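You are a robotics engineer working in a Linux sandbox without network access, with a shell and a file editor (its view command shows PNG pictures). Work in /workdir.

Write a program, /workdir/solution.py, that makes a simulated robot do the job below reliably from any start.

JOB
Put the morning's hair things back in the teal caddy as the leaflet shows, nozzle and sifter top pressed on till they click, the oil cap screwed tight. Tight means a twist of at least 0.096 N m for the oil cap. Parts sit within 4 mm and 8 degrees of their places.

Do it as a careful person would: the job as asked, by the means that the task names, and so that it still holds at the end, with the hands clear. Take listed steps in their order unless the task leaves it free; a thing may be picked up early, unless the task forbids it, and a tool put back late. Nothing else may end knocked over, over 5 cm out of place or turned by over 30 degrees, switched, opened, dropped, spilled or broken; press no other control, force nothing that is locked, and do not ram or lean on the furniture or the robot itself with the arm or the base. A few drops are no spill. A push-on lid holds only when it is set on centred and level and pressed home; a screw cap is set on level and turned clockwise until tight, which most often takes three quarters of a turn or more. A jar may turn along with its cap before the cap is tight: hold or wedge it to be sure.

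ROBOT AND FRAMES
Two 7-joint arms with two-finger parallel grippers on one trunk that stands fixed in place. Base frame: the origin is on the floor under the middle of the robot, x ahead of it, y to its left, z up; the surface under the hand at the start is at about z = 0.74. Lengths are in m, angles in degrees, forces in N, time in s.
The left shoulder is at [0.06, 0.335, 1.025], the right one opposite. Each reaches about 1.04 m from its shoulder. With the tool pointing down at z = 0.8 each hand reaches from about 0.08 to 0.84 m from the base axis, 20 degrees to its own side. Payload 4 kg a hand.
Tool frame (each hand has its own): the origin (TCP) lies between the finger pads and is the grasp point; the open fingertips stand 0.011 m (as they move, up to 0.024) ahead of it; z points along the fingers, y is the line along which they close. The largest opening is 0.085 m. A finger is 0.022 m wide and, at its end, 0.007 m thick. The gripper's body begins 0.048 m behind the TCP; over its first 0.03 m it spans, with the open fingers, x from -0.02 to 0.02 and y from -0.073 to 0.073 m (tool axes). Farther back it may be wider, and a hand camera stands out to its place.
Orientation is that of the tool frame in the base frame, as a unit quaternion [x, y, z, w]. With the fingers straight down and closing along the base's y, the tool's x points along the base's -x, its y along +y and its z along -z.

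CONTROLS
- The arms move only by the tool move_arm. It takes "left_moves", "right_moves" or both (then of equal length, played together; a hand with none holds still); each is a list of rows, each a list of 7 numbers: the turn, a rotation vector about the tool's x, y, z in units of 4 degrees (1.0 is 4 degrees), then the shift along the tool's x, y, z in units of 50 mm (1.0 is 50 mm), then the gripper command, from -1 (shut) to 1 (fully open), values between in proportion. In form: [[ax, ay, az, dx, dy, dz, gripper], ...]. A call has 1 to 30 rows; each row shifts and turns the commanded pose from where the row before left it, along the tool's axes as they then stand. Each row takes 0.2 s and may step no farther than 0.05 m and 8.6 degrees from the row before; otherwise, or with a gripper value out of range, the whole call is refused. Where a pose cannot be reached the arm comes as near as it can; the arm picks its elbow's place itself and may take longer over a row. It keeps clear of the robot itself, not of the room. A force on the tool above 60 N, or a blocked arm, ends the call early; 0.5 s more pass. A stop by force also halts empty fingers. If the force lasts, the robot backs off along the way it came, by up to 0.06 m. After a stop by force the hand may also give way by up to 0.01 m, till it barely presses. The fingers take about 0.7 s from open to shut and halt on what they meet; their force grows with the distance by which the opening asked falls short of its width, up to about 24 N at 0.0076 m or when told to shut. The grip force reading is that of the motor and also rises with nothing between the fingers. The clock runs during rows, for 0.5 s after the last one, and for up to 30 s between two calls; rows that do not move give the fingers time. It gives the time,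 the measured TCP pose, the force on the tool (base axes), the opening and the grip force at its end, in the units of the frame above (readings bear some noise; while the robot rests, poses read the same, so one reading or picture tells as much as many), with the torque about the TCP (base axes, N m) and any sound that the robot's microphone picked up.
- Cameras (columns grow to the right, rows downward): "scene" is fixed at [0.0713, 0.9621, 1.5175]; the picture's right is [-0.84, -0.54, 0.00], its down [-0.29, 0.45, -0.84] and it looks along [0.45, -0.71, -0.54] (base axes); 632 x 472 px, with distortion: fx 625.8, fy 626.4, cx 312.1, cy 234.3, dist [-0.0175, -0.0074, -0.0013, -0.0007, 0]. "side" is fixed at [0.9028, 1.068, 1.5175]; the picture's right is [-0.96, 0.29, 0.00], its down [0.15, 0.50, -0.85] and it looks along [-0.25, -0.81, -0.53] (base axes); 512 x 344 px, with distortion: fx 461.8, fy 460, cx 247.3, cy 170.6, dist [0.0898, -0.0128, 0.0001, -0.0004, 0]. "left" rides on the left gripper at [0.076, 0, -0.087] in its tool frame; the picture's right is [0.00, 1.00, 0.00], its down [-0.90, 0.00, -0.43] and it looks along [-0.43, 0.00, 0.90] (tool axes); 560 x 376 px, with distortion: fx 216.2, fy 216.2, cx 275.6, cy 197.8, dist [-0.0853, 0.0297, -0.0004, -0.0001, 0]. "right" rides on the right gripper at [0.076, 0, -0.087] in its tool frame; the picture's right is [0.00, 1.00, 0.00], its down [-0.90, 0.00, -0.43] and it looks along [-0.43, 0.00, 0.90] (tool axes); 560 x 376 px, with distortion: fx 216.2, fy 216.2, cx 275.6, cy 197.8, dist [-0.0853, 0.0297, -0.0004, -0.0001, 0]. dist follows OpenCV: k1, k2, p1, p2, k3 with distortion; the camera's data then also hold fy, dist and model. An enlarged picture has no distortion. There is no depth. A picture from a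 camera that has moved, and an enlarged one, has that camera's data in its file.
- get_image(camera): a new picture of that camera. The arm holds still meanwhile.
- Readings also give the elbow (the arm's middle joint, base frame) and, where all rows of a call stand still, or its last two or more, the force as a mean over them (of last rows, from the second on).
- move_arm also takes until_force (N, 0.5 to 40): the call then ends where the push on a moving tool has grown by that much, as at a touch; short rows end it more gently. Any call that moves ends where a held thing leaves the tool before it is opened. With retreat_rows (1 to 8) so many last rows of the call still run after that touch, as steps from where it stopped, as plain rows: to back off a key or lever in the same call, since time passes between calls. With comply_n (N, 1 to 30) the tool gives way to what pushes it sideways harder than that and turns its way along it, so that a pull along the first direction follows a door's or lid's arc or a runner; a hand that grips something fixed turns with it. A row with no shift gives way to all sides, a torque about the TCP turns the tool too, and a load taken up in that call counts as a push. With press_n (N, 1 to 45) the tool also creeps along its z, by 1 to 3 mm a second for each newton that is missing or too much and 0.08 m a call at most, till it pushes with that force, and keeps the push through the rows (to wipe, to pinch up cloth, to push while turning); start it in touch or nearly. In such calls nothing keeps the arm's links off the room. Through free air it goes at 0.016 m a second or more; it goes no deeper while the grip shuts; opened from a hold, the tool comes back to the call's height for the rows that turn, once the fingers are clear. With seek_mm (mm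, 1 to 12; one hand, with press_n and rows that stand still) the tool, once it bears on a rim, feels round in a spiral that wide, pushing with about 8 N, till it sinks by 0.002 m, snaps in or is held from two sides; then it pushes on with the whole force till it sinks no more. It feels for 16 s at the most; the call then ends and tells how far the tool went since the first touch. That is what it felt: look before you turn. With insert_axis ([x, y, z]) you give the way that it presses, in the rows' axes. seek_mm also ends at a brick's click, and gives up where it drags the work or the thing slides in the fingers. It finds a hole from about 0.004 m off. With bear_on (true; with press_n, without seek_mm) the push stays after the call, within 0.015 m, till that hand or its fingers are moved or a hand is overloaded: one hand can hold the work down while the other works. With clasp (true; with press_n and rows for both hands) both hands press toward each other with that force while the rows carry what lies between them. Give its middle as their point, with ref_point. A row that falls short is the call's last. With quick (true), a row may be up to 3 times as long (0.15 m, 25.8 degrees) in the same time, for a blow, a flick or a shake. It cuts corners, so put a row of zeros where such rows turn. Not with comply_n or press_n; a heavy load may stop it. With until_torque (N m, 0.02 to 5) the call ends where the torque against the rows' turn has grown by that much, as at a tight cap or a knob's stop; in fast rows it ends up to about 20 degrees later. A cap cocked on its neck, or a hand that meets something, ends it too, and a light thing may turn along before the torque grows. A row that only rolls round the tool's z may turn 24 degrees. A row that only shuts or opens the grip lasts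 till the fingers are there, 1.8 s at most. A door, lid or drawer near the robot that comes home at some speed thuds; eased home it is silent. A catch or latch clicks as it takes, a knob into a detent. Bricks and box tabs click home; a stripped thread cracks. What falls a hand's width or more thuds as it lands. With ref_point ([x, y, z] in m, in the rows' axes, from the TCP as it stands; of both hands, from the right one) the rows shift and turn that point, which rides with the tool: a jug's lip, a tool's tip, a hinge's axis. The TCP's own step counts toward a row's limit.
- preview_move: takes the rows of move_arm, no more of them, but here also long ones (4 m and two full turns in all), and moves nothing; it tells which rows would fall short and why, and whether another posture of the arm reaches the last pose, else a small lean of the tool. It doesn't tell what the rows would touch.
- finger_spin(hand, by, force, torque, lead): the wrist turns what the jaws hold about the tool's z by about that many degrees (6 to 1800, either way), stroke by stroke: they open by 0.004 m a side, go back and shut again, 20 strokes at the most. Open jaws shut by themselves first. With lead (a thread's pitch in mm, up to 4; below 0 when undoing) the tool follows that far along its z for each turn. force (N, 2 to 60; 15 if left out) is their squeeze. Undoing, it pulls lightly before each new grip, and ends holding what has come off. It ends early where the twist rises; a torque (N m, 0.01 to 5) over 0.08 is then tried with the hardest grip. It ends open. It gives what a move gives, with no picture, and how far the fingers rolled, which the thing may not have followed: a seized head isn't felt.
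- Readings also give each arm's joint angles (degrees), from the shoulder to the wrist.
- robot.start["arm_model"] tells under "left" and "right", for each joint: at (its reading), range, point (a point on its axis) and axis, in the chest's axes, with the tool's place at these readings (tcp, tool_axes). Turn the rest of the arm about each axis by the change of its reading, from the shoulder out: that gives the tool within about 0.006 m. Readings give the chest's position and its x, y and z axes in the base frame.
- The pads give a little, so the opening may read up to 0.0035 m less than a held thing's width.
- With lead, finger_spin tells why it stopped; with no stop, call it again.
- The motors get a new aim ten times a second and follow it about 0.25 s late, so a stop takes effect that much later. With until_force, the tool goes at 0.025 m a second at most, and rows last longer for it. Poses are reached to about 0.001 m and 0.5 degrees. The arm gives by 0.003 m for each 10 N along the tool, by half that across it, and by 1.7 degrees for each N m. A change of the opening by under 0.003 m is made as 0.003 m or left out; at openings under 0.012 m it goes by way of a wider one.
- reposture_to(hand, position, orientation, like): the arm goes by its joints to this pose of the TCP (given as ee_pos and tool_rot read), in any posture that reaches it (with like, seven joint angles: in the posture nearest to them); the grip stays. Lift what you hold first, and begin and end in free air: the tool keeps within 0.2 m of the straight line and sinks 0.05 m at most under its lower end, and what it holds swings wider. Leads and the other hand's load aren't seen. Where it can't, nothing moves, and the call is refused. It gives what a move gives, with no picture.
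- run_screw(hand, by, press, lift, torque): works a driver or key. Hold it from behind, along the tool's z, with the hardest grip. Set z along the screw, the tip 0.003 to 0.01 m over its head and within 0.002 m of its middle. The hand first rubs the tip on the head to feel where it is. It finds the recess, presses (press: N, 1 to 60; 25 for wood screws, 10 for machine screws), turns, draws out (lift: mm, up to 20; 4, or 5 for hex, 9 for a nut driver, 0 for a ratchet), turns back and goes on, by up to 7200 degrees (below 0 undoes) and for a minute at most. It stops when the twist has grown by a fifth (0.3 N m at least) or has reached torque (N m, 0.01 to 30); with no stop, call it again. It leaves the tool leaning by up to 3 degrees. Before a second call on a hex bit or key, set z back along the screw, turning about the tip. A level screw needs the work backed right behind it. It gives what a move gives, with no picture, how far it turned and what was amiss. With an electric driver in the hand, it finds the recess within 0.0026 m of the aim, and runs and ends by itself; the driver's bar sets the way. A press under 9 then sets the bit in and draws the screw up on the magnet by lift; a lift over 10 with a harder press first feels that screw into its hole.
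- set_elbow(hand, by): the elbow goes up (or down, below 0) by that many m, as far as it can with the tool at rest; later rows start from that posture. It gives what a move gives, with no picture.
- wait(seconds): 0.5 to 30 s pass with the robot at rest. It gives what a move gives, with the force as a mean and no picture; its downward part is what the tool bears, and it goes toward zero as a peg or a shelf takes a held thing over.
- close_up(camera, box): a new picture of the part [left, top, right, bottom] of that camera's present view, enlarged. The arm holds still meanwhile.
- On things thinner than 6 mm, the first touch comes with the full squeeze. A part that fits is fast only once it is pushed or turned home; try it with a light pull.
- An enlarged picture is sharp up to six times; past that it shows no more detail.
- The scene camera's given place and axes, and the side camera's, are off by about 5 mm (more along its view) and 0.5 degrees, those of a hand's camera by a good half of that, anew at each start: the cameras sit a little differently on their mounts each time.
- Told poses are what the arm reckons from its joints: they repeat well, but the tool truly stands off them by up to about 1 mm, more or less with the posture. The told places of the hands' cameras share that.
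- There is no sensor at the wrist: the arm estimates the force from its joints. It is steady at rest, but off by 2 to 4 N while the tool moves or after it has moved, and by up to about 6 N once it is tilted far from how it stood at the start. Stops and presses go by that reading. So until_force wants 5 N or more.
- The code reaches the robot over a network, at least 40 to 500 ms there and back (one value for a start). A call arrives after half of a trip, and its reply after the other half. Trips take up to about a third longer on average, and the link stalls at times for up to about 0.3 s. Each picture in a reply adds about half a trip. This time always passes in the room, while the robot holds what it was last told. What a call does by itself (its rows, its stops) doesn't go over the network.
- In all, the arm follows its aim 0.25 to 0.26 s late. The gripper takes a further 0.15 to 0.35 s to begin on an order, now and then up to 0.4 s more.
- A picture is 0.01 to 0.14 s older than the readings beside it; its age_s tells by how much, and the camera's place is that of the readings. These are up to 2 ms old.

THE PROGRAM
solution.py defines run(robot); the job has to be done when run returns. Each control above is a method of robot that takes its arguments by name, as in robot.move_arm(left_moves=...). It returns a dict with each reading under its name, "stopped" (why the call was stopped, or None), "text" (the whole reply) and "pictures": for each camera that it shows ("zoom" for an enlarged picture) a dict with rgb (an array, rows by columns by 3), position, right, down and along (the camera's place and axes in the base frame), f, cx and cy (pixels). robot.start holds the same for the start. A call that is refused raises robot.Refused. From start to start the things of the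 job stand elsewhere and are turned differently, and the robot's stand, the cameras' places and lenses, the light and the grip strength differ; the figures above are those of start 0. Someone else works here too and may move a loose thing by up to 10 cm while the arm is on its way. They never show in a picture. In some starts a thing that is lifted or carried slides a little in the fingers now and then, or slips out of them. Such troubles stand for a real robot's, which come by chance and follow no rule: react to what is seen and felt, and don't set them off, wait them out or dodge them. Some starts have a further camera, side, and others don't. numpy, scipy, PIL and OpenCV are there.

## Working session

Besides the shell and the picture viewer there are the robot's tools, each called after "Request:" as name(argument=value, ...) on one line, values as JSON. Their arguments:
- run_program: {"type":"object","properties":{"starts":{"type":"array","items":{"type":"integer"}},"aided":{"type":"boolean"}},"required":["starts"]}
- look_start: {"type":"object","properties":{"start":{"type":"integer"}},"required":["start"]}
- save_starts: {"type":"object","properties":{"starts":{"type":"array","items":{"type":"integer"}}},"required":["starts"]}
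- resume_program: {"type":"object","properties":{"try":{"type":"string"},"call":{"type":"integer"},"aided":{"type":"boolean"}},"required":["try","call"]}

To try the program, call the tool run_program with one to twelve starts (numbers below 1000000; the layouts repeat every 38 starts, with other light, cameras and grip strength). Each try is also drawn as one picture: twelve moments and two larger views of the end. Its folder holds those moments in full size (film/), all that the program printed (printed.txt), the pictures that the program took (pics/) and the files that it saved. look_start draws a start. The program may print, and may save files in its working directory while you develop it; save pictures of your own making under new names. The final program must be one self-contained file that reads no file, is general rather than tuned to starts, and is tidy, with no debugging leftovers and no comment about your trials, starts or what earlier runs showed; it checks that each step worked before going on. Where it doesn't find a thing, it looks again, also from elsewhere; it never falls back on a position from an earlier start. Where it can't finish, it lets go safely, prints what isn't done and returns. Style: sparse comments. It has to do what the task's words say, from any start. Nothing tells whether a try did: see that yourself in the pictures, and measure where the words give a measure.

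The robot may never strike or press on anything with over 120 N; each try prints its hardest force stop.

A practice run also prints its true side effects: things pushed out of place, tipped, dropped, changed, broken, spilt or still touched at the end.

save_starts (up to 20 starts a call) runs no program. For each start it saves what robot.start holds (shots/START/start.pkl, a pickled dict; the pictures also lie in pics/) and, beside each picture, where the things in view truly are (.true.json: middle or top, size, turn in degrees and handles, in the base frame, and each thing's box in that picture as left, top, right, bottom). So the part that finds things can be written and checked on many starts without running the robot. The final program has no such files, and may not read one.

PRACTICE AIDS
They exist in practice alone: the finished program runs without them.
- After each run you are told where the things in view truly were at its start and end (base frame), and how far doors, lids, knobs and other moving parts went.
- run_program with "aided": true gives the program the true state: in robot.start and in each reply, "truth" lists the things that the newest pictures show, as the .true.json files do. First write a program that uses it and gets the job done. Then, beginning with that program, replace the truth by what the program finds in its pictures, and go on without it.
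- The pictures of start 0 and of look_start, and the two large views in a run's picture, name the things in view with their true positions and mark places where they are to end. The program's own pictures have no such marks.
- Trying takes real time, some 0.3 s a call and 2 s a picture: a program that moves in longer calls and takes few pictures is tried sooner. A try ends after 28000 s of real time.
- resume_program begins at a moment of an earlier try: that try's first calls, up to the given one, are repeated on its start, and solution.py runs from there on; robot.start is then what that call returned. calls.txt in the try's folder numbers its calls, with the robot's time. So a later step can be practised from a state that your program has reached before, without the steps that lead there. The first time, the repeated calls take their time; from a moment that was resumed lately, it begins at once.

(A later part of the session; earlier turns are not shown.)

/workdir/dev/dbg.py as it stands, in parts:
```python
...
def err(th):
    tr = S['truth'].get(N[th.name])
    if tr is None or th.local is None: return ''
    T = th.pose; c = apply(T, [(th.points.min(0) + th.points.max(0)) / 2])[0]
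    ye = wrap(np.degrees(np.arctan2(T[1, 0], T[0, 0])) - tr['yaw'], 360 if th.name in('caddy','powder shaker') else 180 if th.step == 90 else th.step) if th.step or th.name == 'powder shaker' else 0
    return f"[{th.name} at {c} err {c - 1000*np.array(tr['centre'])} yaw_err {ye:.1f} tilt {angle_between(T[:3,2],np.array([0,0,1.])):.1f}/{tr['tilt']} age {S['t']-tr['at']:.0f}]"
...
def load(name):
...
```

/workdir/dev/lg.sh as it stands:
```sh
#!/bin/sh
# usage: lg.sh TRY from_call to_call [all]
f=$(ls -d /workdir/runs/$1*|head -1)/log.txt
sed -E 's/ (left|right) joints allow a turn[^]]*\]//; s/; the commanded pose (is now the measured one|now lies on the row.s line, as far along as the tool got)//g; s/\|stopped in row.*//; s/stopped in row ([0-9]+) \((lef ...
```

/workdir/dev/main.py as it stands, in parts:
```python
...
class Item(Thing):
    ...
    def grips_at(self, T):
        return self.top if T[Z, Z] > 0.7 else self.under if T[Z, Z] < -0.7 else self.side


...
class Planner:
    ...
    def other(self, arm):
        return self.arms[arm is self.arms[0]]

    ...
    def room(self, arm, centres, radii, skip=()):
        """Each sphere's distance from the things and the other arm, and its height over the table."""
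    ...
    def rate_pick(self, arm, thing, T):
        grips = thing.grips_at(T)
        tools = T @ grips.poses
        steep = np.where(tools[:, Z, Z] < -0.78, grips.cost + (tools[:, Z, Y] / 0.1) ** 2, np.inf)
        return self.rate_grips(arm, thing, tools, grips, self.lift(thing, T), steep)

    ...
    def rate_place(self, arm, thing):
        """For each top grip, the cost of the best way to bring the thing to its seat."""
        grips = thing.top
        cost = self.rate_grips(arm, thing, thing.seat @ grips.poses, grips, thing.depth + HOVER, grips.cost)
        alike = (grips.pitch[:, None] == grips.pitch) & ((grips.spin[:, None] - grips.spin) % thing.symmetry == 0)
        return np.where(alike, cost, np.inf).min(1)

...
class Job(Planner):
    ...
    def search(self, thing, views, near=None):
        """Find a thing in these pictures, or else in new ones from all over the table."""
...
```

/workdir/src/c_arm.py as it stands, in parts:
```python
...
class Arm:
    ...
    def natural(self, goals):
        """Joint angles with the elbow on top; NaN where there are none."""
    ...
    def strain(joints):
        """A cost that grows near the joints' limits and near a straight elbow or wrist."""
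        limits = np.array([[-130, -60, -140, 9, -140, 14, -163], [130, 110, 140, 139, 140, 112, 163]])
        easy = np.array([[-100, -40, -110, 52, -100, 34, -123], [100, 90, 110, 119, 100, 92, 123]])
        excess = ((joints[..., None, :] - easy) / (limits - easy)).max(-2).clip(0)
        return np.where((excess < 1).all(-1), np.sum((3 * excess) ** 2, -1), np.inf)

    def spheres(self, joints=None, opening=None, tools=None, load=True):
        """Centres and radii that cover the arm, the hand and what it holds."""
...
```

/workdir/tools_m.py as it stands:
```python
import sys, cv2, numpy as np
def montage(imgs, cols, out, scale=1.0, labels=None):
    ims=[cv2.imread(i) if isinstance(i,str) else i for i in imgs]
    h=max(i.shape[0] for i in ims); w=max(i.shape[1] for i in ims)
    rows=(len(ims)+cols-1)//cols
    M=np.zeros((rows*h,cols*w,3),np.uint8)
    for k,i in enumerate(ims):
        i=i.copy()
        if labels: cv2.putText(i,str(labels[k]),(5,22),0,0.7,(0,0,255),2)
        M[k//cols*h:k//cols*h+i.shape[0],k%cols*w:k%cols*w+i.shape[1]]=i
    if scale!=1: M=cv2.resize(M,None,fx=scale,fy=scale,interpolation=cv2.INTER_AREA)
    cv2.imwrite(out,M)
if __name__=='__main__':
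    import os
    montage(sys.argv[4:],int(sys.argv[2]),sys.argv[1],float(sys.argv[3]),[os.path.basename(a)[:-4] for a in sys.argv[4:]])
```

```bash
cd /workdir; sh dev/lg.sh 019_start11 320 330 | head -20; cat > /tmp/c.py <<'EOF'
import sys; sys.path[:0]=['/workdir/dev']
import dbg, glob
from dbg import *
for f in sys.argv[1:]:
    job,a=load(f); th=a[0]; T=th.pose; print(f, dbg.err(th), T[2,:3].round(3).tolist())
    g=th.grips_at(T); tools=T@g.poses
    for arm in job.arms:
        print(arm.name,'place',job.rate_place(arm,th).min(),'pick',job.rate_pick(arm,th,T).min())
        j=arm.natural(tools); st=arm.strain(j)
        gap,h=(v.min(-1) for v in job.room(arm,*arm.spheres(np.nan_to_num(j),g.width+16,tools,False),(th,job.other(arm))))
        for k in np.flatnonzero((tools[:,2,2]<-0.95)): print('   ',g.spin[k],g.pitch[k],'strain %.1f gap %.1f h %.1f'%(st[k],gap[k],h[k]),j[k].round())
EOF
python /tmp/c.py $(ls runs/019_start11/snap/*choose_pick* | tail -1) runs/019_start20/snap/109_choose_pick.pkl | awk 'NR%3==1 || !/strain/'
```

```text
c320 > left=3 until_force=6 -> [460.2 65.4 765.2] o=22.1 F=[-0.1 -0.3 0.3] q=[55 48 34 99 -33 44 -96] 
c321 > left=1 -> [460.1 65.4 766.1] o=38.4 F=[-0.4 -0.1 0.1] q=[55 48 34 99 -33 44 -96] 
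c322 > left=4 -> [460.3 63.1 831. ] o=38.4 F=[0.2 0.7 -0.2] q=[58 42 38 96 -29 53 -99] 
c322 choose_pick comb [460. 2.5 743. ] 105_choose_pick
c322 = choose_pick (20.26,right,Grips,[-0. -22.3 62. ])
c323 > left=12 -> [330.5 341.9 1149.8] o=38.4 F=[0.3 0.9 0.2] q=[57 -12 47 94 8 94 -111] 
c324 > right=13 -> [458.1 -0.4 858.9] o=85.1 F=[-0.5 0.6 -2.1] q=[25 42 -24 86 19 56 36] 
c327 fit comb moved [0. 0.2 -0.2] [1.4 0.5 0.4] match [0.83] 121_comb
c327 fit comb moved [-0.2 -0.1 -0.2] [1.5 -0.3 0.2] match [0.81] 122_comb
c327 = measure None [comb at [470.5 89.7 742.8] err [0.5 -0.3 -0.2] yaw_err -0.5 tilt 88.6/90]
c327 choose_pick comb [460.7 2.3 740.8] 108_choose_pick
c327 = choose_pick (20.00,right,Grips,[-0. -22.3 62. ])
c328 > right=2 -> [461. 62.4 828.6] o=70.4 F=[-0.1 0.4 -1.7] q=[31 48 -23 79 19 56 32] 
c329 fit comb moved [-0.5 0.5 -0.1] [-0.5 -0.5 0.9] match [0.85, 0.92] 123_comb
c329 fit comb moved [-0.5 -1.4 -0.1] [0.7 -0. -0.4] match [0.85, 0.9] 124_comb
c329 = measure None [comb at [470. 89.7 742.1] err [-0. -0.3 -0.9] yaw_err 0.0 tilt 89.1/90]
c329 choose_pick comb [461. 2.2 741. ] 110_choose_pick
c329 = choose_pick (inf,left,Grips,[-0. -9.2 58.7])
c329 raised Trouble neither hand can get at the comb
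c330 > right=1 -> [461.2 61.9 828.9] o=84.5 F=[-0.1 0.5 -1.9] q=[31 48 -23 79 19 56 32] 
runs/019_start11/snap/117_choose_pick.pkl [comb at [470.   89.7 742.1] err [-0.  -0.3 -0.9] yaw_err 0.0 tilt 89.1/90 age -549] [-0.022, -1.0, 0.015]
left place 11.902638986799548 pick inf
    90 -100 strain 0.0 gap 129.7 h -8.3 [39. 49.  0. 90. 10. 49. 44.]
    90 -100 strain 0.0 gap 131.8 h -0.9 [39. 49.  0. 90. 10. 50. 44.]
    90 -90 strain 0.0 gap 127.0 h -3.5 [33. 45.  0. 97.  0. 39. 57.]
    90 -80 strain 0.4 gap 120.1 h -13.0 [ 28.  45.   0. 104. -18.  30.  77.]
    90 -80 strain 0.2 gap 122.8 h -2.6 [ 27.  43.   0. 104. -17.  31.  77.]
    270 80 strain 0.3 gap 121.3 h -8.0 [  28.   44.    0.  104.  -17.   30. -103.]
    270 80 strain 0.2 gap 123.4 h -0.6 [  27.   43.    0.  104.  -17.   31. -103.]
    270 90 strain 0.0 gap 127.0 h -3.5 [  33.   45.    0.   97.    0.   39. -123.]
    270 100 strain 0.9 gap 128.5 h -13.2 [  39.   50.    0.   90.   10.   48. -136.]
    270 100 strain 0.9 gap 131.2 h -2.9 [  39.   49.    0.   90.   10.   50. -136.]
right place inf pick inf
    90 -100 strain 0.0 gap 80.9 h -13.2 [  39.   50.    0.   89.  -16.   36. -117.]
    90 -100 strain 0.0 gap 80.9 h -2.9 [  39.   49.    0.   89.  -16.   37. -117.]
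    90 -90 strain 0.5 gap 81.2 h -6.5 [  43.   53.    0.   80.   -2.   47. -132.]
    90 -90 strain 0.5 gap 81.2 h 1.0 [  43.   52.    0.   80.   -2.   48. -132.]
    90 -80 strain 1.7 gap 81.5 h -5.1 [  47.   57.    0.   70.    6.   61. -141.]
    270 80 strain 0.0 gap 81.5 h -13.0 [47. 58.  0. 70.  6. 60. 39.]
    270 80 strain 0.0 gap 81.5 h -2.6 [47. 57.  0. 70.  6. 61. 39.]
    270 90 strain 0.0 gap 81.2 h -6.5 [43. 53.  0. 80. -2. 47. 48.]
    270 90 strain 0.0 gap 81.2 h 1.0 [43. 52.  0. 80. -2. 48. 48.]
    270 100 strain 0.0 gap 80.9 h -5.4 [ 39.  49.   0.  89. -16.  36.  63.]
runs/019_start20/snap/109_choose_pick.pkl [comb at [592.6 231.7 759. ] err [0.6 0.7 0. ] yaw_err -0.1 tilt 90.0/90 age -522] [0.0, -1.0, 0.0]
left place inf pick inf
    90 -100 strain inf gap 1.5 h 3.5 [ 11.  42.   0. 103.   5.  25. 165.]
    90 -100 strain inf gap 1.5 h 10.9 [ 11.  41.   0. 104.   4.  26. 165.]
    90 -90 strain inf gap 1.5 h 8.3 [ 10.  46.   0.  91.   0.  43. 170.]
    90 -80 strain inf gap -1.6 h -1.4 [  9.  52.   0.  79.  -2.  59. 172.]
    90 -80 strain inf gap 1.6 h 8.9 [  9.  52.   0.  78.  -2.  60. 172.]
    270 80 strain 0.0 gap 1.6 h 3.5 [ 9. 52.  0. 79. -2. 59. -8.]
    270 80 strain 0.0 gap 1.6 h 10.9 [ 9. 52.  0. 78. -2. 60. -8.]
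    270 90 strain 0.0 gap 1.5 h 8.3 [ 10.  46.   0.  91.   0.  43. -10.]
    270 100 strain 2.2 gap -1.7 h -1.4 [ 11.  43.   0. 103.   5.  24. -15.]
    270 100 strain 1.7 gap 1.5 h 8.9 [ 11.  41.   0. 104.   4.  25. -15.]
right place 4.8499166188268115 pick inf
    90 -100 strain 7.1 gap -1.7 h -1.4 [ 52.  80.   0.  14.   8.  80. 127.]
    90 -100 strain 6.9 gap 1.5 h 8.9 [ 52.  79.   0.  15.   8.  80. 127.]
    90 -90 strain inf gap 1.5 h 5.3 [nan nan nan nan nan nan nan]
    90 -90 strain inf gap 1.7 h 12.8 [nan nan nan nan nan nan nan]
    90 -80 strain inf gap 1.6 h 6.4 [nan nan nan nan nan nan nan]
    270 80 strain inf gap -1.6 h -1.4 [nan nan nan nan nan nan nan]
    270 80 strain inf gap 1.6 h 8.9 [nan nan nan nan nan nan nan]
    270 90 strain inf gap 1.5 h 5.3 [nan nan nan nan nan nan nan]
    270 90 strain inf gap 1.7 h 12.8 [nan nan nan nan nan nan nan]
    270 100 strain 6.9 gap 1.5 h 6.4 [ 52.  79.   0.  14.   8.  80. -53.]
```

```bash
cd /workdir; cat > dev/tr.sh <<'EOF'
#!/bin/sh
# usage: tr.sh TRY before after : log around each trouble
for c in $(grep "raised" /workdir/runs/$1*/log.txt | awk '{print substr($2,2)}' | uniq); do echo "-- $1 c$c"; sh /workdir/dev/lg.sh $1 $((c-${2:-8})) $((c+${3:-0})); done
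EOF
sh dev/tr.sh 019_start2/ 2>/dev/null; sed -i 's|runs/$1\*/log.txt|runs/$1/log.txt|' dev/tr.sh; sed -i 's|f=$(ls -d /workdir/runs/$1\*.head -1)/log.txt|f=/workdir/runs/$1/log.txt|' dev/lg.sh; head -3 dev/lg.sh | tail -1;  sh dev/tr.sh 019_start25 9 1 | cut -c1-170
```

```text
f=/workdir/runs/$1/log.txt
-- 019_start25 c108
c99 > left=6 -> [486.9 304.5 862.3] o=85.1 F=[-2. -0.9 -1.8] q=[10 29 9 106 -6 46 2] 
c102 fit oil cap moved [-0.5 0.8 -1.8] [-0. -0. -0.] match [0.99] 047_oil_cap
c102 = measure None [oil cap at [553.8 303.9 760.2] err [-0.2 -0.1 -1.8] yaw_err 0.0 tilt 0.0/0]
c102 choose_pick oil cap [553.8 303.9 738.2] 032_choose_pick
c102 = choose_pick (1.30,left,Grips,[0. -0. 43.4])
c103 > left=2 -> [554.1 303.5 829.9] o=69.9 F=[-2.3 0.2 0.2] q=[8 39 8 94 -7 47 3] 
c104 fit oil cap moved [-0. -0.1 1.9] [-0.1 -0. -0. ] match [0.74, 0.78] 048_oil_cap
c104 = measure None [oil cap at [553.7 303.7 762. ] err [-0.3 -0.3 0. ] yaw_err 0.0 tilt 0.1/0]
c105 > left=1 -> [554.1 303.7 824.2] o=45.2 F=[-3. -0.7 0.4] q=[8 39 8 95 -7 46 3] 
c106 > left=1 -> [553.7 304.1 819.8] o=45.2 F=[-2. -0.8 -0.8] q=[8 40 8 94 -7 46 4] 
c107 > left=4 until_force=8 -> [553.8 304.2 783.4] o=45.2 F=[-1.7 -1. -0.4] q=[7 43 7 96 -8 41 4] 
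c108 > left=1 -> [553.9 304.1 783.9] o=0.0 F=[-1.7 -1. -0.5] q=[7 43 7 96 -8 41 4] 
c108 raised Trouble the fingers did not close on the oil cap
c109 > left=1 -> [553.9 304.1 783.9] o=39.9 F=[-1.6 -0.9 -0.5] q=[7 43 7 96 -8 41 4] 
```

```bash
cd /workdir; sh dev/lg.sh 019_start25 110 122 | cut -c1-170 | head -12; python tools_m.py /tmp/m.png 1 0.7 runs/019_start25/ov/047* runs/019_start25/ov/048*;  sh dev/tr.sh 019_start2 9 1 | cut -c1-170
```

```text
c110 > left=3 -> [553.3 303.9 833.7] o=39.9 F=[-2.1 -0.2 -0.2] q=[8 38 8 94 -7 48 3] 
c110 find_again oil cap 
c111 > left=8 -> [446.5 152.5 972.5] o=85.1 F=[-1.4 -0.2 -0.7] q=[22 20 -4 96 2 64 14] 
c115 search oil cap (View,View,View,View) [553.7 303.7 762. ] 
c115 = search (View,View,View,View) [oil cap at [640. 316.9 762. ] err [0. 0.9 0. ] yaw_err 0.0 tilt 0.0/0]
c115 = find_again None [oil cap at [640. 316.9 762. ] err [0. 0.9 0. ] yaw_err 0.0 tilt 0.0/0]
c115 choose_pick oil cap [640. 316.9 740. ] 034_choose_pick
c115 = choose_pick (1.18,left,Grips,[0. -0. 43.4])
c116 > left=7 -> [577.9 333.9 863.1] o=85.1 F=[-3.9 -1.7 -1.1] q=[3 38 6 87 -4 55 19] 
c119 fit oil cap moved [0. 0.2 -1.3] [-0. -0. 0.] match [0.99] 049_oil_cap
c119 = measure None [oil cap at [640.1 315.6 760.7] err [0.1 -0.4 -1.3] yaw_err 0.0 tilt 0.0/0]
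c119 choose_pick oil cap [640.1 315.6 738.7] 037_choose_pick
-- 019_start2 c341
c333 fit comb moved [0.3 -3. 0. ] [3.5 -0.1 -0.9] match [0.9] 128_comb
c333 fit comb moved [0.5 3.9 -0.4] [-0.6 0.1 -0.1] match [0.9] 129_comb
c333 = measure None [comb at [434.7 21.9 746.1] err [-0.3 -1.1 3.1] yaw_err 0.0 tilt 86.5/90]
c333 choose_pick comb [354.6 -14. 740.7] 112_choose_pick
c333 = choose_pick (3.72,right,Grips,[-0. -20.3 62. ])
c334 > right=2 -> [404. 15.3 829.2] o=70.5 F=[1.5 1.6 0.6] q=[43 37 -4 99 6 41 -22] 
c335 fit comb moved [0. 0.6 1.7] [-0.7 -0. -0.5] match [0.93, 0.91] 130_comb
c335 fit comb moved [0.1 -0.1 0.3] [-0.9 0.2 0.4] match [0.9, 0.89] 131_comb
c335 = measure None [comb at [434.9 22. 745.7] err [-0.1 -1. 2.7] yaw_err 0.0 tilt 87.3/90]
c335 choose_pick comb [354.8 -14. 741.3] 114_choose_pick
c335 = choose_pick (8.28,right,Grips,[-0. -22.3 62. ])
c336 > right=1 -> [403.8 16.8 831.5] o=70.5 F=[0.4 1.1 1.4] q=[43 37 -4 98 6 43 -21] 
c337 fit comb moved [-0. -0.2 0.4] [-0.2 -0.1 -1. ] match [0.9, 0.9] 132_comb
c337 fit comb moved [0. 0.6 0.3] [-1. 0.2 0.5] match [0.9, 0.82] 133_comb
c337 = measure None [comb at [435.2 22.3 746.1] err [0.2 -0.7 3.1] yaw_err 0.0 tilt 87.5/90]
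c338 > right=1 -> [403.8 18.8 823.7] o=38.3 F=[1.7 1.6 -0.2] q=[45 38 -3 97 8 43 -23] 
c339 > right=1 -> [403.7 18.9 819.8] o=38.3 F=[2.1 1.1 0.5] q=[45 38 -3 98 8 42 -23] 
c340 > right=6 until_force=8 -> [407.4 17.7 769.7] o=38.3 F=[-0.9 0.8 5.2] q=[45 44 -3 99 8 36 -23] 
c341 > right=1 -> [408.2 18.1 770.2] o=0.0 F=[1.5 0.1 6.6] q=[45 44 -2 99 8 36 -23] 
c341 raised Trouble the fingers did not close on the comb
c342 > right=1 -> [408. 17.6 770.1] o=40.0 F=[0.8 -1.4 1.2] q=[45 44 -2 98 8 36 -23] 
-- 019_start2 c360
c351 > right=13 -> [298.5 -14.3 859.5] o=85.3 F=[0. 0.8 1.7] q=[47 27 -8 112 6 42 -26] 
c354 fit comb moved [0.2 -3.2 -0.8] [3.5 0.2 -2.2] match [0.89] 134_comb
c354 fit comb moved [0.2 -3.3 -0.8] [3.5 0.1 -2.3] match [0.9] 135_comb
c354 = measure None [comb at [379.4 24.6 746.6] err [-0.6 -1.4 3.6] yaw_err -0.3 tilt 86.5/90]
c354 choose_pick comb [300.5 -13.8 740.9] 119_choose_pick
c354 = choose_pick (8.82,right,Grips,[-0. -22.3 62. ])
c355 > right=2 -> [346.8 19.3 830.3] o=70.5 F=[0.7 1. 1.8] q=[49 34 -5 105 9 40 -29] 
c356 fit comb moved [0.1 -1.1 1.6] [0.6 0. 0. ] match [0.9, 0.89] 136_comb
c356 fit comb moved [0.1 -1.5 -0.2] [0.7 0.1 -0.3] match [0.87, 0.87] 137_comb
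c356 = measure None [comb at [379.5 24.6 747.7] err [-0.5 -1.4 4.7] yaw_err -0.3 tilt 85.9/90]
c357 > right=1 -> [346.8 17.5 825. ] o=38.3 F=[0.9 -0.1 2.6] q=[50 34 -4 107 10 37 -29] 
c358 > right=1 -> [346.9 18. 820.4] o=38.3 F=[2. 1. 1.8] q=[50 34 -4 107 10 36 -29] 
c359 > right=6 until_force=8 -> [351.1 18.5 768. ] o=38.3 F=[-0.4 0.9 0.6] q=[51 41 -3 108 11 29 -30] 
c360 > right=1 -> [350.8 19.4 770.3] o=0.0 F=[0.5 0.9 5.2] q=[50 40 -3 108 11 29 -30] 
c360 raised Trouble the fingers did not close on the comb
c361 > right=1 -> [350.6 19.1 770.2] o=40.0 F=[0.4 -0.6 1. ] q=[51 40 -3 108 11 30 -30] 
```

View /tmp/m.png

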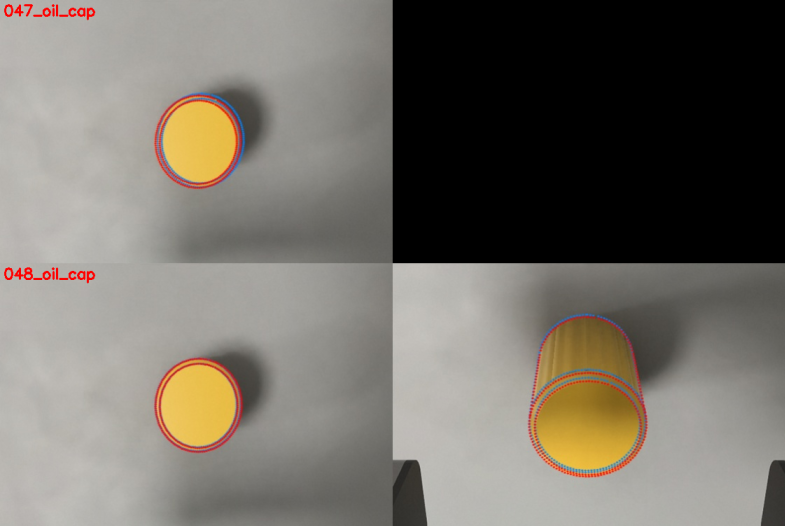

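```bash
cd /workdir; sh dev/lg.sh 019_start20 48 100 all | grep -v "close_up\|get_image\|fit caddy\|c[0-9]* measure\|advance\|= drive" | cut -c1-210 | head -70
```

```text
c48 > right=2 -> [781.9 -51.2 890.8] o=70.4 F=[-0.9 1.2 -0.8] Tz=-0.10 q=[35 58 32 49 -23 54 -9] 
c49 fit oil bottle moved [-0. 0.2 0.2] [0.4 0. -0. ] match [0.68, 0.78] 029_oil_bottle
c49 = measure None [oil bottle at [816.6 -48.8 794.4] err [0.6 1.2 0.4] yaw_err -0.1 tilt 0.4/0]
c49 = inspect (right,Grips,[3. 0. 80.8]) [oil bottle at [816.6 -48.8 794.4] err [0.6 1.2 0.4] yaw_err -0.1 tilt 0.4/0]
c49 close_on right oil bottle Grips [3. 0. 80.8] 
c50 > right=1 -> [785.4 -50.7 884.4] o=56.0 F=[-0.2 0.6 -0.9] Tz=0.08 q=[36 59 32 49 -23 53 -9] 
c51 > right=1 -> [787.1 -50.1 879.7] o=56.0 F=[0.3 1.4 -0.9] Tz=-0.04 q=[35 60 32 48 -23 54 -10] 
c52 > right=1 -> [787.2 -50. 879.6] o=56.3 F=[0.4 1.3 -0.9] Tz=-0.04 q=[35 60 32 48 -23 54 -10] 
c53 > right=1 -> [787.2 -50. 880.7] o=56.3 F=[0.5 0.8 -0.9] Tz=-0.09 q=[35 60 32 49 -23 53 -10] 
c54 > right=7 until_force=8 -> [813.3 -49.3 821.7] o=56.0 F=[-0.9 0.8 -0.2] Tz=-0.02 q=[33 67 30 43 -24 52 -10] 
c55 > right=1 -> [813.2 -48.6 821.2] o=40.0 F=[-1.2 0.5 -0.1] Tz=0.02 q=[33 67 30 43 -24 51 -10] 
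c55 = close_on None [oil bottle at [816.6 -48.8 794.4] err [0.6 0.2 0.4] yaw_err -0.1 tilt 0.4/0]
c55 take right oil bottle 
c55 = take None [oil bottle at [816.6 -48.5 794.4] err [0.6 0.5 0.4] yaw_err -0.1 tilt 0.4/0] [oil bottle at [816.6 -48.5 794.4] err [0.6 0.5 0.4] yaw_err -0.1 tilt 0.4/0 age 0]
c56 > right=3 -> [813.6 -48.6 847.1] o=40.0 F=[-0.5 -0.2 -0.3] Tz=-0.11 q=[32 66 30 41 -24 54 -10] 
c56 = pick None [oil bottle at [817. -48.5 820.3] err [-2. 0.5 26.3] yaw_err -0.1 tilt 0.3/0]
c56 choose_seat right oil bottle 011_choose_seat
c56 = choose_seat 0
c56 insert right 0 
c56 drive right [660. 12.6 882.8] None 
c57 > right=17 -> [660.6 12.8 887.8] o=40.0 F=[-0.8 0.2 5.5] Tz=-0.06 q=[22 52 4 59 -29 61 75] 
c58 > right=1 -> [660.1 12.8 887.8] o=40.0 F=[-1.6 -0.2 7.8] Tz=0.00 q=[22 52 4 60 -29 60 76] 
c59 > right=1 -> [660.6 12.5 887.5] o=40.0 F=[-2.2 -0.7 9.9] Tz=0.02 q=[22 52 4 59 -29 60 76] 
c60 > right=1 -> [660.7 12. 887.2] o=40.0 F=[-2.6 -1.4 12.3] Tz=-0.02 q=[22 52 4 60 -29 60 76] 
c60 raised Trouble the right hand did not get where it was sent
c60 recover 
c60 choose_seat right oil bottle 012_choose_seat
c60 = choose_seat 0
c60 insert right 0 
c60 drive right [660. 12.6 882.8] None 
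c61 > right=1 -> [660.6 12.8 887.4] o=40.0 F=[-3.7 -2.8 14.4] Tz=-0.02 q=[22 52 4 60 -28 60 75] 
c62 > right=1 -> [660.4 12.4 887.1] o=40.0 F=[-2.7 -3.1 15.8] Tz=-0.03 q=[22 52 4 60 -28 60 76] 
c63 > right=1 -> [660.7 12.4 887.1] o=40.0 F=[-4.4 -2.6 19. ] Tz=-0.35 q=[22 52 4 60 -28 60 75] 
c64 > right=1 -> [660.6 12.6 887.1] o=40.0 F=[-4. -3.3 21. ] Tz=-0.24 q=[22 52 4 60 -28 60 76] 
c64 raised Trouble the right hand did not get where it was sent
c64 recover 
c64 choose_seat right oil bottle 013_choose_seat
c64 = choose_seat 0
c64 insert right 0 
c64 drive right [660. 12.6 882.8] None 
c65 > right=1 -> [660.7 12.8 887. ] o=40.0 F=[-4.2 -3.9 22.2] Tz=-0.16 q=[22 52 4 60 -28 60 75] 
c66 > right=1 -> [660.7 12.7 887. ] o=40.0 F=[-5. -4.1 24.1] Tz=-0.17 q=[22 52 4 60 -28 60 75] 
c67 > right=1 -> [660.7 12.6 886.6] o=40.0 F=[-4.6 -3.4 24.7] Tz=-0.19 q=[22 52 4 60 -28 60 76] 
c68 > right=1 -> [660.8 12.7 885.2] o=40.0 F=[-3.3 -3.4 25. ] Tz=-0.21 q=[22 52 4 60 -28 59 76] 
c69 > right=1 -> [660.5 12.8 884.3] o=40.0 F=[-3.4 -3.5 24.9] Tz=-0.21 q=[22 52 4 60 -28 59 76] 
c72 = measure_seat None [caddy at [678.8 -69. 774.7] err [-0.2 1. 0.7] yaw_err 0.5 tilt 0.0/0]
c72 fit oil bottle moved [-1.4 -0.1 0.7] [0. -0. -0.2] match [0.43, 0.47, 0.93] 031_oil_bottle
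c72 fit oil bottle moved [-0.2 -0.2 0.6] [-0.2 -3.3 -0. ] match [0.51, 0.54, 0.67] 032_oil_bottle
c72 = measure_held None [oil bottle at [661.4 18.3 858.2] err [-0.6 0.3 23.2] yaw_err 0.1 tilt 0.6/1]
c73 > right=1 -> [659.8 9.8 870. ] o=40.0 F=[-4.3 -6.4 24.4] Tz=0.03 q=[21 53 3 61 -29 58 77] 
c74 > right=1 -> [660. 9.3 867.7] o=40.0 F=[-4.4 -7.4 23.8] Tz=0.06 q=[21 53 3 60 -28 59 76] 
c75 > right=1 -> [659.8 9.3 867.5] o=40.0 F=[-2.4 -7.1 21.6] Tz=0.07 q=[21 53 3 61 -28 59 77] 
c78 = measure_seat None [caddy at [679. -69. 773.7] err [-0. 1. -0.3] yaw_err 0.4 tilt 0.0/0]
c78 fit oil bottle moved [-0.4 0.5 0.1] [-0.1 1. 0.1] match [0.43, 0.47, 0.0] 034_oil_bottle
c78 fit oil bottle moved [0.1 0.4 -2.8] [0.1 3. 0.1] match [0.5, 0.61, 0.0] 035_oil_bottle
c78 = measure_held None [oil bottle at [661. 14.4 838.8] err [1. 0.4 5.8] yaw_err -0.4 tilt 2.7/8]
c79 > right=1 -> [660.1 13. 868.1] o=40.0 F=[-3.2 -6.4 24.3] Tz=0.15 q=[24 54 5 58 -26 60 73] 
c80 > right=1 -> [660.1 12.7 867.6] o=40.0 F=[-3.3 -7.1 24.1] Tz=0.19 q=[24 54 5 58 -26 61 73] 
c81 > right=1 -> [659.9 12.4 867.3] o=40.0 F=[-1.9 -7.2 23.8] Tz=0.12 q=[24 54 5 58 -26 60 73] 
c82 > right=6 until_force=7 -> [659.8 13.1 862.4] o=40.0 F=[-1.1 -0.2 -1.5] Tz=0.07 q=[23 54 5 58 -26 60 73] STOP r2 touch
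c83 > right=10 press_n=10 insert_axis=[-0.36, 0.01, 0.93] seek_mm=3 -> [660.8 13.7 859.1] o=40.0 F=[-4.4 -4. 8. ] Tz=0.11 q=[23 55 3 58 -24 60 72] |the right tool went since the first touch: [0.0009, 
c84 > right=5 until_force=10 -> [661. 14.6 859.3] o=40.0 F=[-1. -1.3 0. ] Tz=0.11 q=[23 55 3 58 -24 60 72] STOP r3 touch
c85 > right=5 until_force=10 -> [660.8 15.2 859.5] o=40.0 F=[-1. -1.7 -0.1] Tz=0.05 q=[23 55 3 58 -24 60 72] STOP r3 touch
c86 > right=5 until_force=10 -> [660.6 15.1 859.4] o=40.0 F=[-0.7 -0.8 -0.3] Tz=0.06 q=[23 55 2 58 -24 60 72] STOP r3 touch
c87 > right=2 -> [659.6 13.7 882.8] o=40.0 F=[-0.5 -0.6 -1.7] Tz=-0.17 q=[22 53 2 56 -23 62 71] 
c87 raised Trouble the oil bottle did not go in
c87 recover 
c87 choose_seat right oil bottle 018_choose_seat
c87 = choose_seat 0
c87 insert right 0 
```

```bash
cd /workdir; cat > dev/slides.py <<'EOF'
import re,sys,glob
for f in sys.argv[1:]:
    last={}
    for l in open(f):
        m=re.search(r'c(\d+) += (take|pick|drive|measure_held|hand_over) \S+ cpu \S+ \[([a-z ]+) at \[.*?\] err \[(.*?)\] yaw_err (\S+) tilt (\S+)/(\d+)',l)
        if not m: continue
        e=[float(x) for x in m[4].split()]; n=m[3]; t=float(m[6])-float(m[7])
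        if m[2]!='take' and n in last and (max(abs(a-b) for a,b in zip(e,last[n][0]))>3 or abs(t-last[n][1])>3):
            print(f.split('/')[1],'c'+m[1],m[2],n,last[n][0],'->',e,'tilt',m[6],m[7],'yaw',m[5])
        last[n]=e,t
EOF
python dev/slides.py runs/01[5679]*/log.txt | cut -c1-150
```

```text
015_start31 c50 measure_held oil bottle [-0.5, -0.5, -1.4] -> [0.3, 0.3, 3.1] tilt 0.4 1 yaw -0.5
015_start31 c251 measure_held hairbrush [-1.7, 0.3, -1.4] -> [-0.0, 0.4, 1.7] tilt 0.3 0 yaw 0.2
015_start31 c300 drive comb [6.2, -1.2, 0.4] -> [-0.4, -1.5, 6.4] tilt 20.0 17 yaw 3.1
015_start31 c301 measure_held comb [-0.4, -1.5, 6.4] -> [-0.1, 0.9, 4.0] tilt 16.4 17 yaw 2.6
016_start2 c55 measure_held oil bottle [0.1, 1.0, -0.9] -> [0.1, 0.8, -4.2] tilt 2.8 0 yaw -0.4
016_start2 c57 measure_held oil bottle [0.1, 0.8, -4.2] -> [0.8, -0.5, -4.5] tilt 0.5 3 yaw -0.0
016_start4 c57 measure_held oil bottle [0.8, -1.7, 0.4] -> [0.2, -1.6, 0.3] tilt 0.4 2 yaw -89.9
016_start4 c247 measure_held hairbrush [0.2, -0.3, -1.4] -> [-0.2, -6.0, -1.5] tilt 59.5 61 yaw -0.4
017_start19 c474 drive hairbrush [-2.9, -5.1, 1.8] -> [4.4, -2.1, -2.0] tilt 89.8 89 yaw -155.1
017_start5 c61 drive oil bottle [0.3, -1.1, 0.8] -> [0.8, -0.5, 5.2] tilt 0.2 1 yaw 0.1
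017_start5 c65 measure_held oil bottle [0.8, -0.5, 5.2] -> [-0.1, -0.3, 0.1] tilt 0.4 1 yaw -0.0
017_start5 c181 measure_held oil cap [-0.3, -0.8, -0.9] -> [3.2, -4.1, -27.5] tilt 4.1 2 yaw 0.0
017_start5 c183 drive oil cap [3.2, -4.1, -27.5] -> [8.6, -1.3, -27.9] tilt 0.1 11 yaw 0.0
017_start5 c190 measure_held oil cap [8.9, -1.5, -26.8] -> [8.9, -1.2, -26.3] tilt 0.1 13 yaw 0.0
019_start13 c348 drive comb [0.1, -1.5, -0.5] -> [-3.6, -3.9, 0.2] tilt 0.2 3 yaw -0.9
019_start13 c351 measure_held comb [-3.6, -3.9, 0.2] -> [-0.5, -0.5, 0.8] tilt 2.9 3 yaw -1.1
019_start2 c386 measure_held comb [0.3, -3.5, 4.8] -> [-0.9, -1.2, 1.1] tilt 67.1 67 yaw -0.3
019_start20 c56 pick oil bottle [0.6, 0.5, 0.4] -> [-2.0, 0.5, 26.3] tilt 0.3 0 yaw -0.1
019_start20 c78 measure_held oil bottle [-0.6, 0.3, 23.2] -> [1.0, 0.4, 5.8] tilt 2.7 8 yaw -0.4
019_start20 c87 drive oil bottle [1.0, 0.4, 5.8] -> [0.2, 1.7, -3.3] tilt 0.2 11 yaw -0.4
019_start20 c90 measure_held oil bottle [0.2, 1.7, -3.3] -> [0.6, 3.1, -2.6] tilt 4.7 11 yaw -0.5
019_start20 c94 measure_held oil bottle [0.6, 3.1, -2.6] -> [1.1, 5.0, 1.8] tilt 1.6 6 yaw -0.6
019_start24 c352 measure_held comb [-0.4, -0.0, 2.6] -> [0.1, 0.6, -1.5] tilt 90.9 90 yaw -0.1
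019_start25 c346 drive hairbrush [0.1, 1.4, -2.6] -> [2.0, -0.0, 1.5] tilt 0.0 2 yaw 6.8
019_start25 c392 drive comb [-0.1, -1.7, 0.6] -> [0.1, 2.1, 4.6] tilt 0.2 1 yaw -0.5
019_start5 c307 measure_held hairbrush [0.2, -0.5, 1.8] -> [1.4, -2.4, -1.4] tilt 0.5 0 yaw 8.0
019_start5 c331 measure_held comb [-0.2, -0.3, 0.2] -> [-0.9, -0.6, -0.7] tilt 65.4 64 yaw -0.8
019_start5 c348 drive comb [-1.3, 0.5, 0.2] -> [-1.3, 3.6, -1.2] tilt 0.1 1 yaw 0.7
```

```bash
cd /workdir; for t in 5 25 24 13; do echo == $t; a=$(grep "put hairbrush" runs/019_start$t/log.txt | head -1 | awk '{print substr($2,2)}'); b=$(grep "put comb" runs/019_start$t/log.txt | head -1 | awk '{print substr($2,2)}'); sh dev/lg.sh 019_start$t $a $b all | grep "fit hairbrush\|= take\|= hand_over\|= measure_held\|= check\|> [a-z]*=1 .*o=4[0-9]" | sed -E 's/hairbrush //g; s/at \[[^]]*\]//; s/\] \[.*//' | cut -c1-120 | tail -17; done
```

```text
== 5
c290 fit moved [-0.1 0.4 -0.9
c290 fit moved [-0.1 0.4 -0.9
c290 = measure_held None [ err [-0.3 -0.3 -0.3] yaw_err 0.1 tilt 61.0/61]
c292 fit moved [1. -1.4 0.4
c296 > left=1 -> [531.1 -16.2 877.6] o=46.8 F=[1.4 -1.2 -2.4] Tz=-0.42 q=[3 59 -4 102 -92 73 -26] 
c296 = take None [ err [1.5 -0.5 0.1] yaw_err 4.0 tilt 62.1/61
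c301 fit moved [-0.6 0.1 1.7
c307 fit moved [0.6 -1.9 -2.3
c307 fit moved [0.6 -2.6 -3.1
c307 = measure_held None [ err [1.4 -2.4 -1.4] yaw_err 8.0 tilt 0.5/0]
c308 > left=1 -> [691. -1.7 957.6] o=46.8 F=[0.7 0. -1.5] Tz=-0.05 q=[24 62 20 24 -34 92 -104] 
c311 fit moved [0.1 -0.3 -0.5
c311 fit moved [0.1 -0.4 -0.6
c311 = measure_held None [ err [1.4 -2.6 -1.3] yaw_err 7.8 tilt 0.5/0]
c312 > left=1 -> [690.2 -1. 953.2] o=46.8 F=[0. -0.3 -1.9] Tz=-0.12 q=[25 60 20 27 -34 90 -103] 
c316 fit moved [0.7 0.2 0.1
c316 = check_seated 0.15 [ err [0.7 -2.3 -0.6] yaw_err 7.6 tilt 0.0/0]
== 25
c332 = measure_held None [ err [-0.4 0.9 -2. ] yaw_err 1.4 tilt 61.9/64]
c334 fit moved [0.7 0.6 -0. 
c338 > left=1 -> [505.6 -21.2 878.8] o=46.7 F=[0. 0.1 2.7] Tz=-0.01 q=[12 40 -6 116 -101 42 -44] 
c338 = take None [ err [0.1 1.4 -2.6] yaw_err 3.4 tilt 61.8/65
c343 fit moved [-0.8 -0.2 1.2
c349 fit moved [-0. -1.4 -1.3
c349 fit moved [-0. -1.4 -1.6
c349 = measure_held None [ err [0.4 -1.3 0.1] yaw_err 6.9 tilt 2.1/2]
c350 > left=1 -> [652.5 123.1 954.9] o=46.7 F=[-1.6 -0.6 0. ] Tz=-0.02 q=[26 40 9 66 0 64 -33] 
c353 fit moved [-0.1 -0.1 -0.7
c353 fit moved [-0.1 -0.2 -0.9
c353 = measure_held None [ err [0.4 -0.8 0. ] yaw_err 7.0 tilt 0.4/1]
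c354 > left=1 -> [652.8 122.4 950.5] o=46.7 F=[-1.1 -0.2 -1. ] Tz=0.00 q=[26 41 8 65 0 65 -32] 
c355 > left=1 -> [652.5 122.4 951.1] o=46.7 F=[-1.4 -0.8 -1. ] Tz=-0.03 q=[26 41 8 65 0 65 -32] 
c359 fit moved [0.5 0. 0. 
c361 fit moved [0.5 0.6 0.7
c361 = check_seated 0.66 [ err [-1. -0.9 -1.4] yaw_err 6.7 tilt 0.0/0]
== 24
c309 = measure_held None [ err [0.5 -0.7 0.8] yaw_err 0.2 tilt 63.0/64]
c311 fit moved [-0.4 0.1 0.2
c316 > left=1 -> [554.9 -20. 877.7] o=45.8 F=[-1.7 1. 0.4] Tz=0.03 q=[-10 73 -38 68 -35 69 114] 
c316 = take None [ err [-0.2 0.8 0.9] yaw_err -1.3 tilt 63.4/64
c321 fit moved [1. 0.5 0.1
c327 fit moved [-0.1 -1.5 0.3
c327 fit moved [-0. -1.2 1.7
c327 = measure_held None [ err [1.2 0.7 1. ] yaw_err -2.6 tilt 0.6/1]
c328 > left=1 -> [705.5 57. 957.2] o=45.8 F=[0.6 0.3 1.2] Tz=-0.09 q=[28 55 14 36 -8 82 -25] 
c331 fit moved [0.1 0.3 -0.6
c331 fit moved [0.1 0.6 0.7
c331 = measure_held None [ err [0.6 0.6 1.6] yaw_err -3.1 tilt 0.3/1]
c332 > left=1 -> [705.7 56.9 952.3] o=45.8 F=[0.7 -0.3 0.8] Tz=0.00 q=[28 56 14 35 -8 83 -25] 
c333 > left=1 -> [706.9 56.8 952.2] o=45.8 F=[0.3 -0.1 0.4] Tz=-0.11 q=[28 56 14 34 -8 83 -25] 
c334 > left=1 -> [706.6 56.8 953.4] o=45.8 F=[1.3 0.1 0.2] Tz=-0.16 q=[28 55 14 36 -8 82 -25] 
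c338 fit moved [-0. 0.1 -1.2
c338 = check_seated -1.17 [ err [-0.5 -0.3 -0.2] yaw_err -3.2 tilt 0.0/0]
== 13
c289 = measure_held None [ err [-0. 0.2 0.7] yaw_err -1.1 tilt 45.9/46]
c291 fit moved [-0.3 -0.7 -0.4
c295 > left=1 -> [554.9 148.6 900.1] o=46.5 F=[3.2 1.4 -0.1] Tz=-0.21 q=[-9 53 -16 70 -28 81 107] 
c295 = take None [ err [-1. -0.3 1.1] yaw_err -3.0 tilt 45.3/46
c300 fit moved [0.1 0.2 0.5
c306 fit moved [-0. 0.3 0.2
c306 fit moved [0. 0.4 0.3
c306 = measure_held None [ err [0.2 -0.4 0.4] yaw_err -1.8 tilt 1.0/1]
c307 > left=1 -> [423.8 -93. 953.6] o=46.5 F=[-0.3 -0.5 1.6] Tz=0.01 q=[54 37 9 71 -5 72 4] 
c310 fit moved [0. 0.2 -0.3
c310 fit moved [0.1 0.3 -0.3
c310 = measure_held None [ err [-0.1 -0.9 -0.2] yaw_err -1.4 tilt 0.4/1]
c311 > left=1 -> [423.5 -92. 948.7] o=46.5 F=[0.4 -0.7 0.9] Tz=0.05 q=[54 38 8 70 -5 72 5] 
c312 > left=1 -> [423.7 -93. 949. ] o=46.5 F=[0.5 -0.4 0.5] Tz=-0.01 q=[54 38 8 70 -5 72 5] 
c313 > left=1 -> [424.4 -92.4 948.6] o=46.5 F=[0.1 0.5 -0.1] Tz=0.03 q=[53 38 8 71 -6 72 5] 
c317 fit moved [-0.3 -0.2 -0.2
c317 = check_seated -0.24 [ err [-0.6 -0. -1.4] yaw_err -0.8 tilt 0.0/0]
```

```bash
cd /workdir; grep "fit hairbrush" runs/019_start5/log.txt | tail -9 | cut -c1-150; r=runs/019_start5/ov; python tools_m.py /tmp/m.png 1 1.0 $(grep "fit hairbrush" runs/019_start5/log.txt | tail -7 | awk '{print "runs/019_start5/"$NF}' | sed -n '1p;2p;3p;7p')
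```

```text
 565.8 c290            fit hairbrush moved [-0.1  0.4 -0.9] [-0.9  0.2 -0.1] match [0.84, 0.0, 0.55] ov/101_hairbrush.jpg
 572.9 c292          fit hairbrush moved [ 1.  -1.4  0.4] [-1.2 -0.3  7.7] match [0.83, 0.68] ov/102_hairbrush.jpg
 586.6 c301          fit hairbrush moved [-0.6  0.1  1.7] [1.1 0.5 0.2] match [0.63, 0.45] ov/103_hairbrush.jpg
 597.2 c307            fit hairbrush moved [ 0.6 -1.9 -2.3] [ 0.1 -0.3 -0.2] match [0.68, 0.78, 0.71] ov/105_hairbrush.jpg
 597.2 c307            fit hairbrush moved [ 0.6 -2.6 -3.1] [ 0.4 -0.3 -0.2] match [0.77, 0.64, 0.78] ov/106_hairbrush.jpg
 601.5 c311            fit hairbrush moved [ 0.1 -0.3 -0.5] [ 0.   0.1 -0.2] match [0.68, 0.59, 0.82] ov/108_hairbrush.jpg
 601.5 c311            fit hairbrush moved [ 0.1 -0.4 -0.6] [ 0.   0.1 -0.2] match [0.68, 0.64, 0.82] ov/109_hairbrush.jpg
 612.6 c316            fit hairbrush moved [0.7 0.2 0.1] [ 0.1  0.5 -4.3] match [0.69] ov/110_hairbrush.jpg
 704.0 c364      fit hairbrush moved [ 0.6 -1.   0.3] [ 0.9 -0.  -4.4] match [0.5, 0.69, 0.88] ov/132_hairbrush.jpg
```

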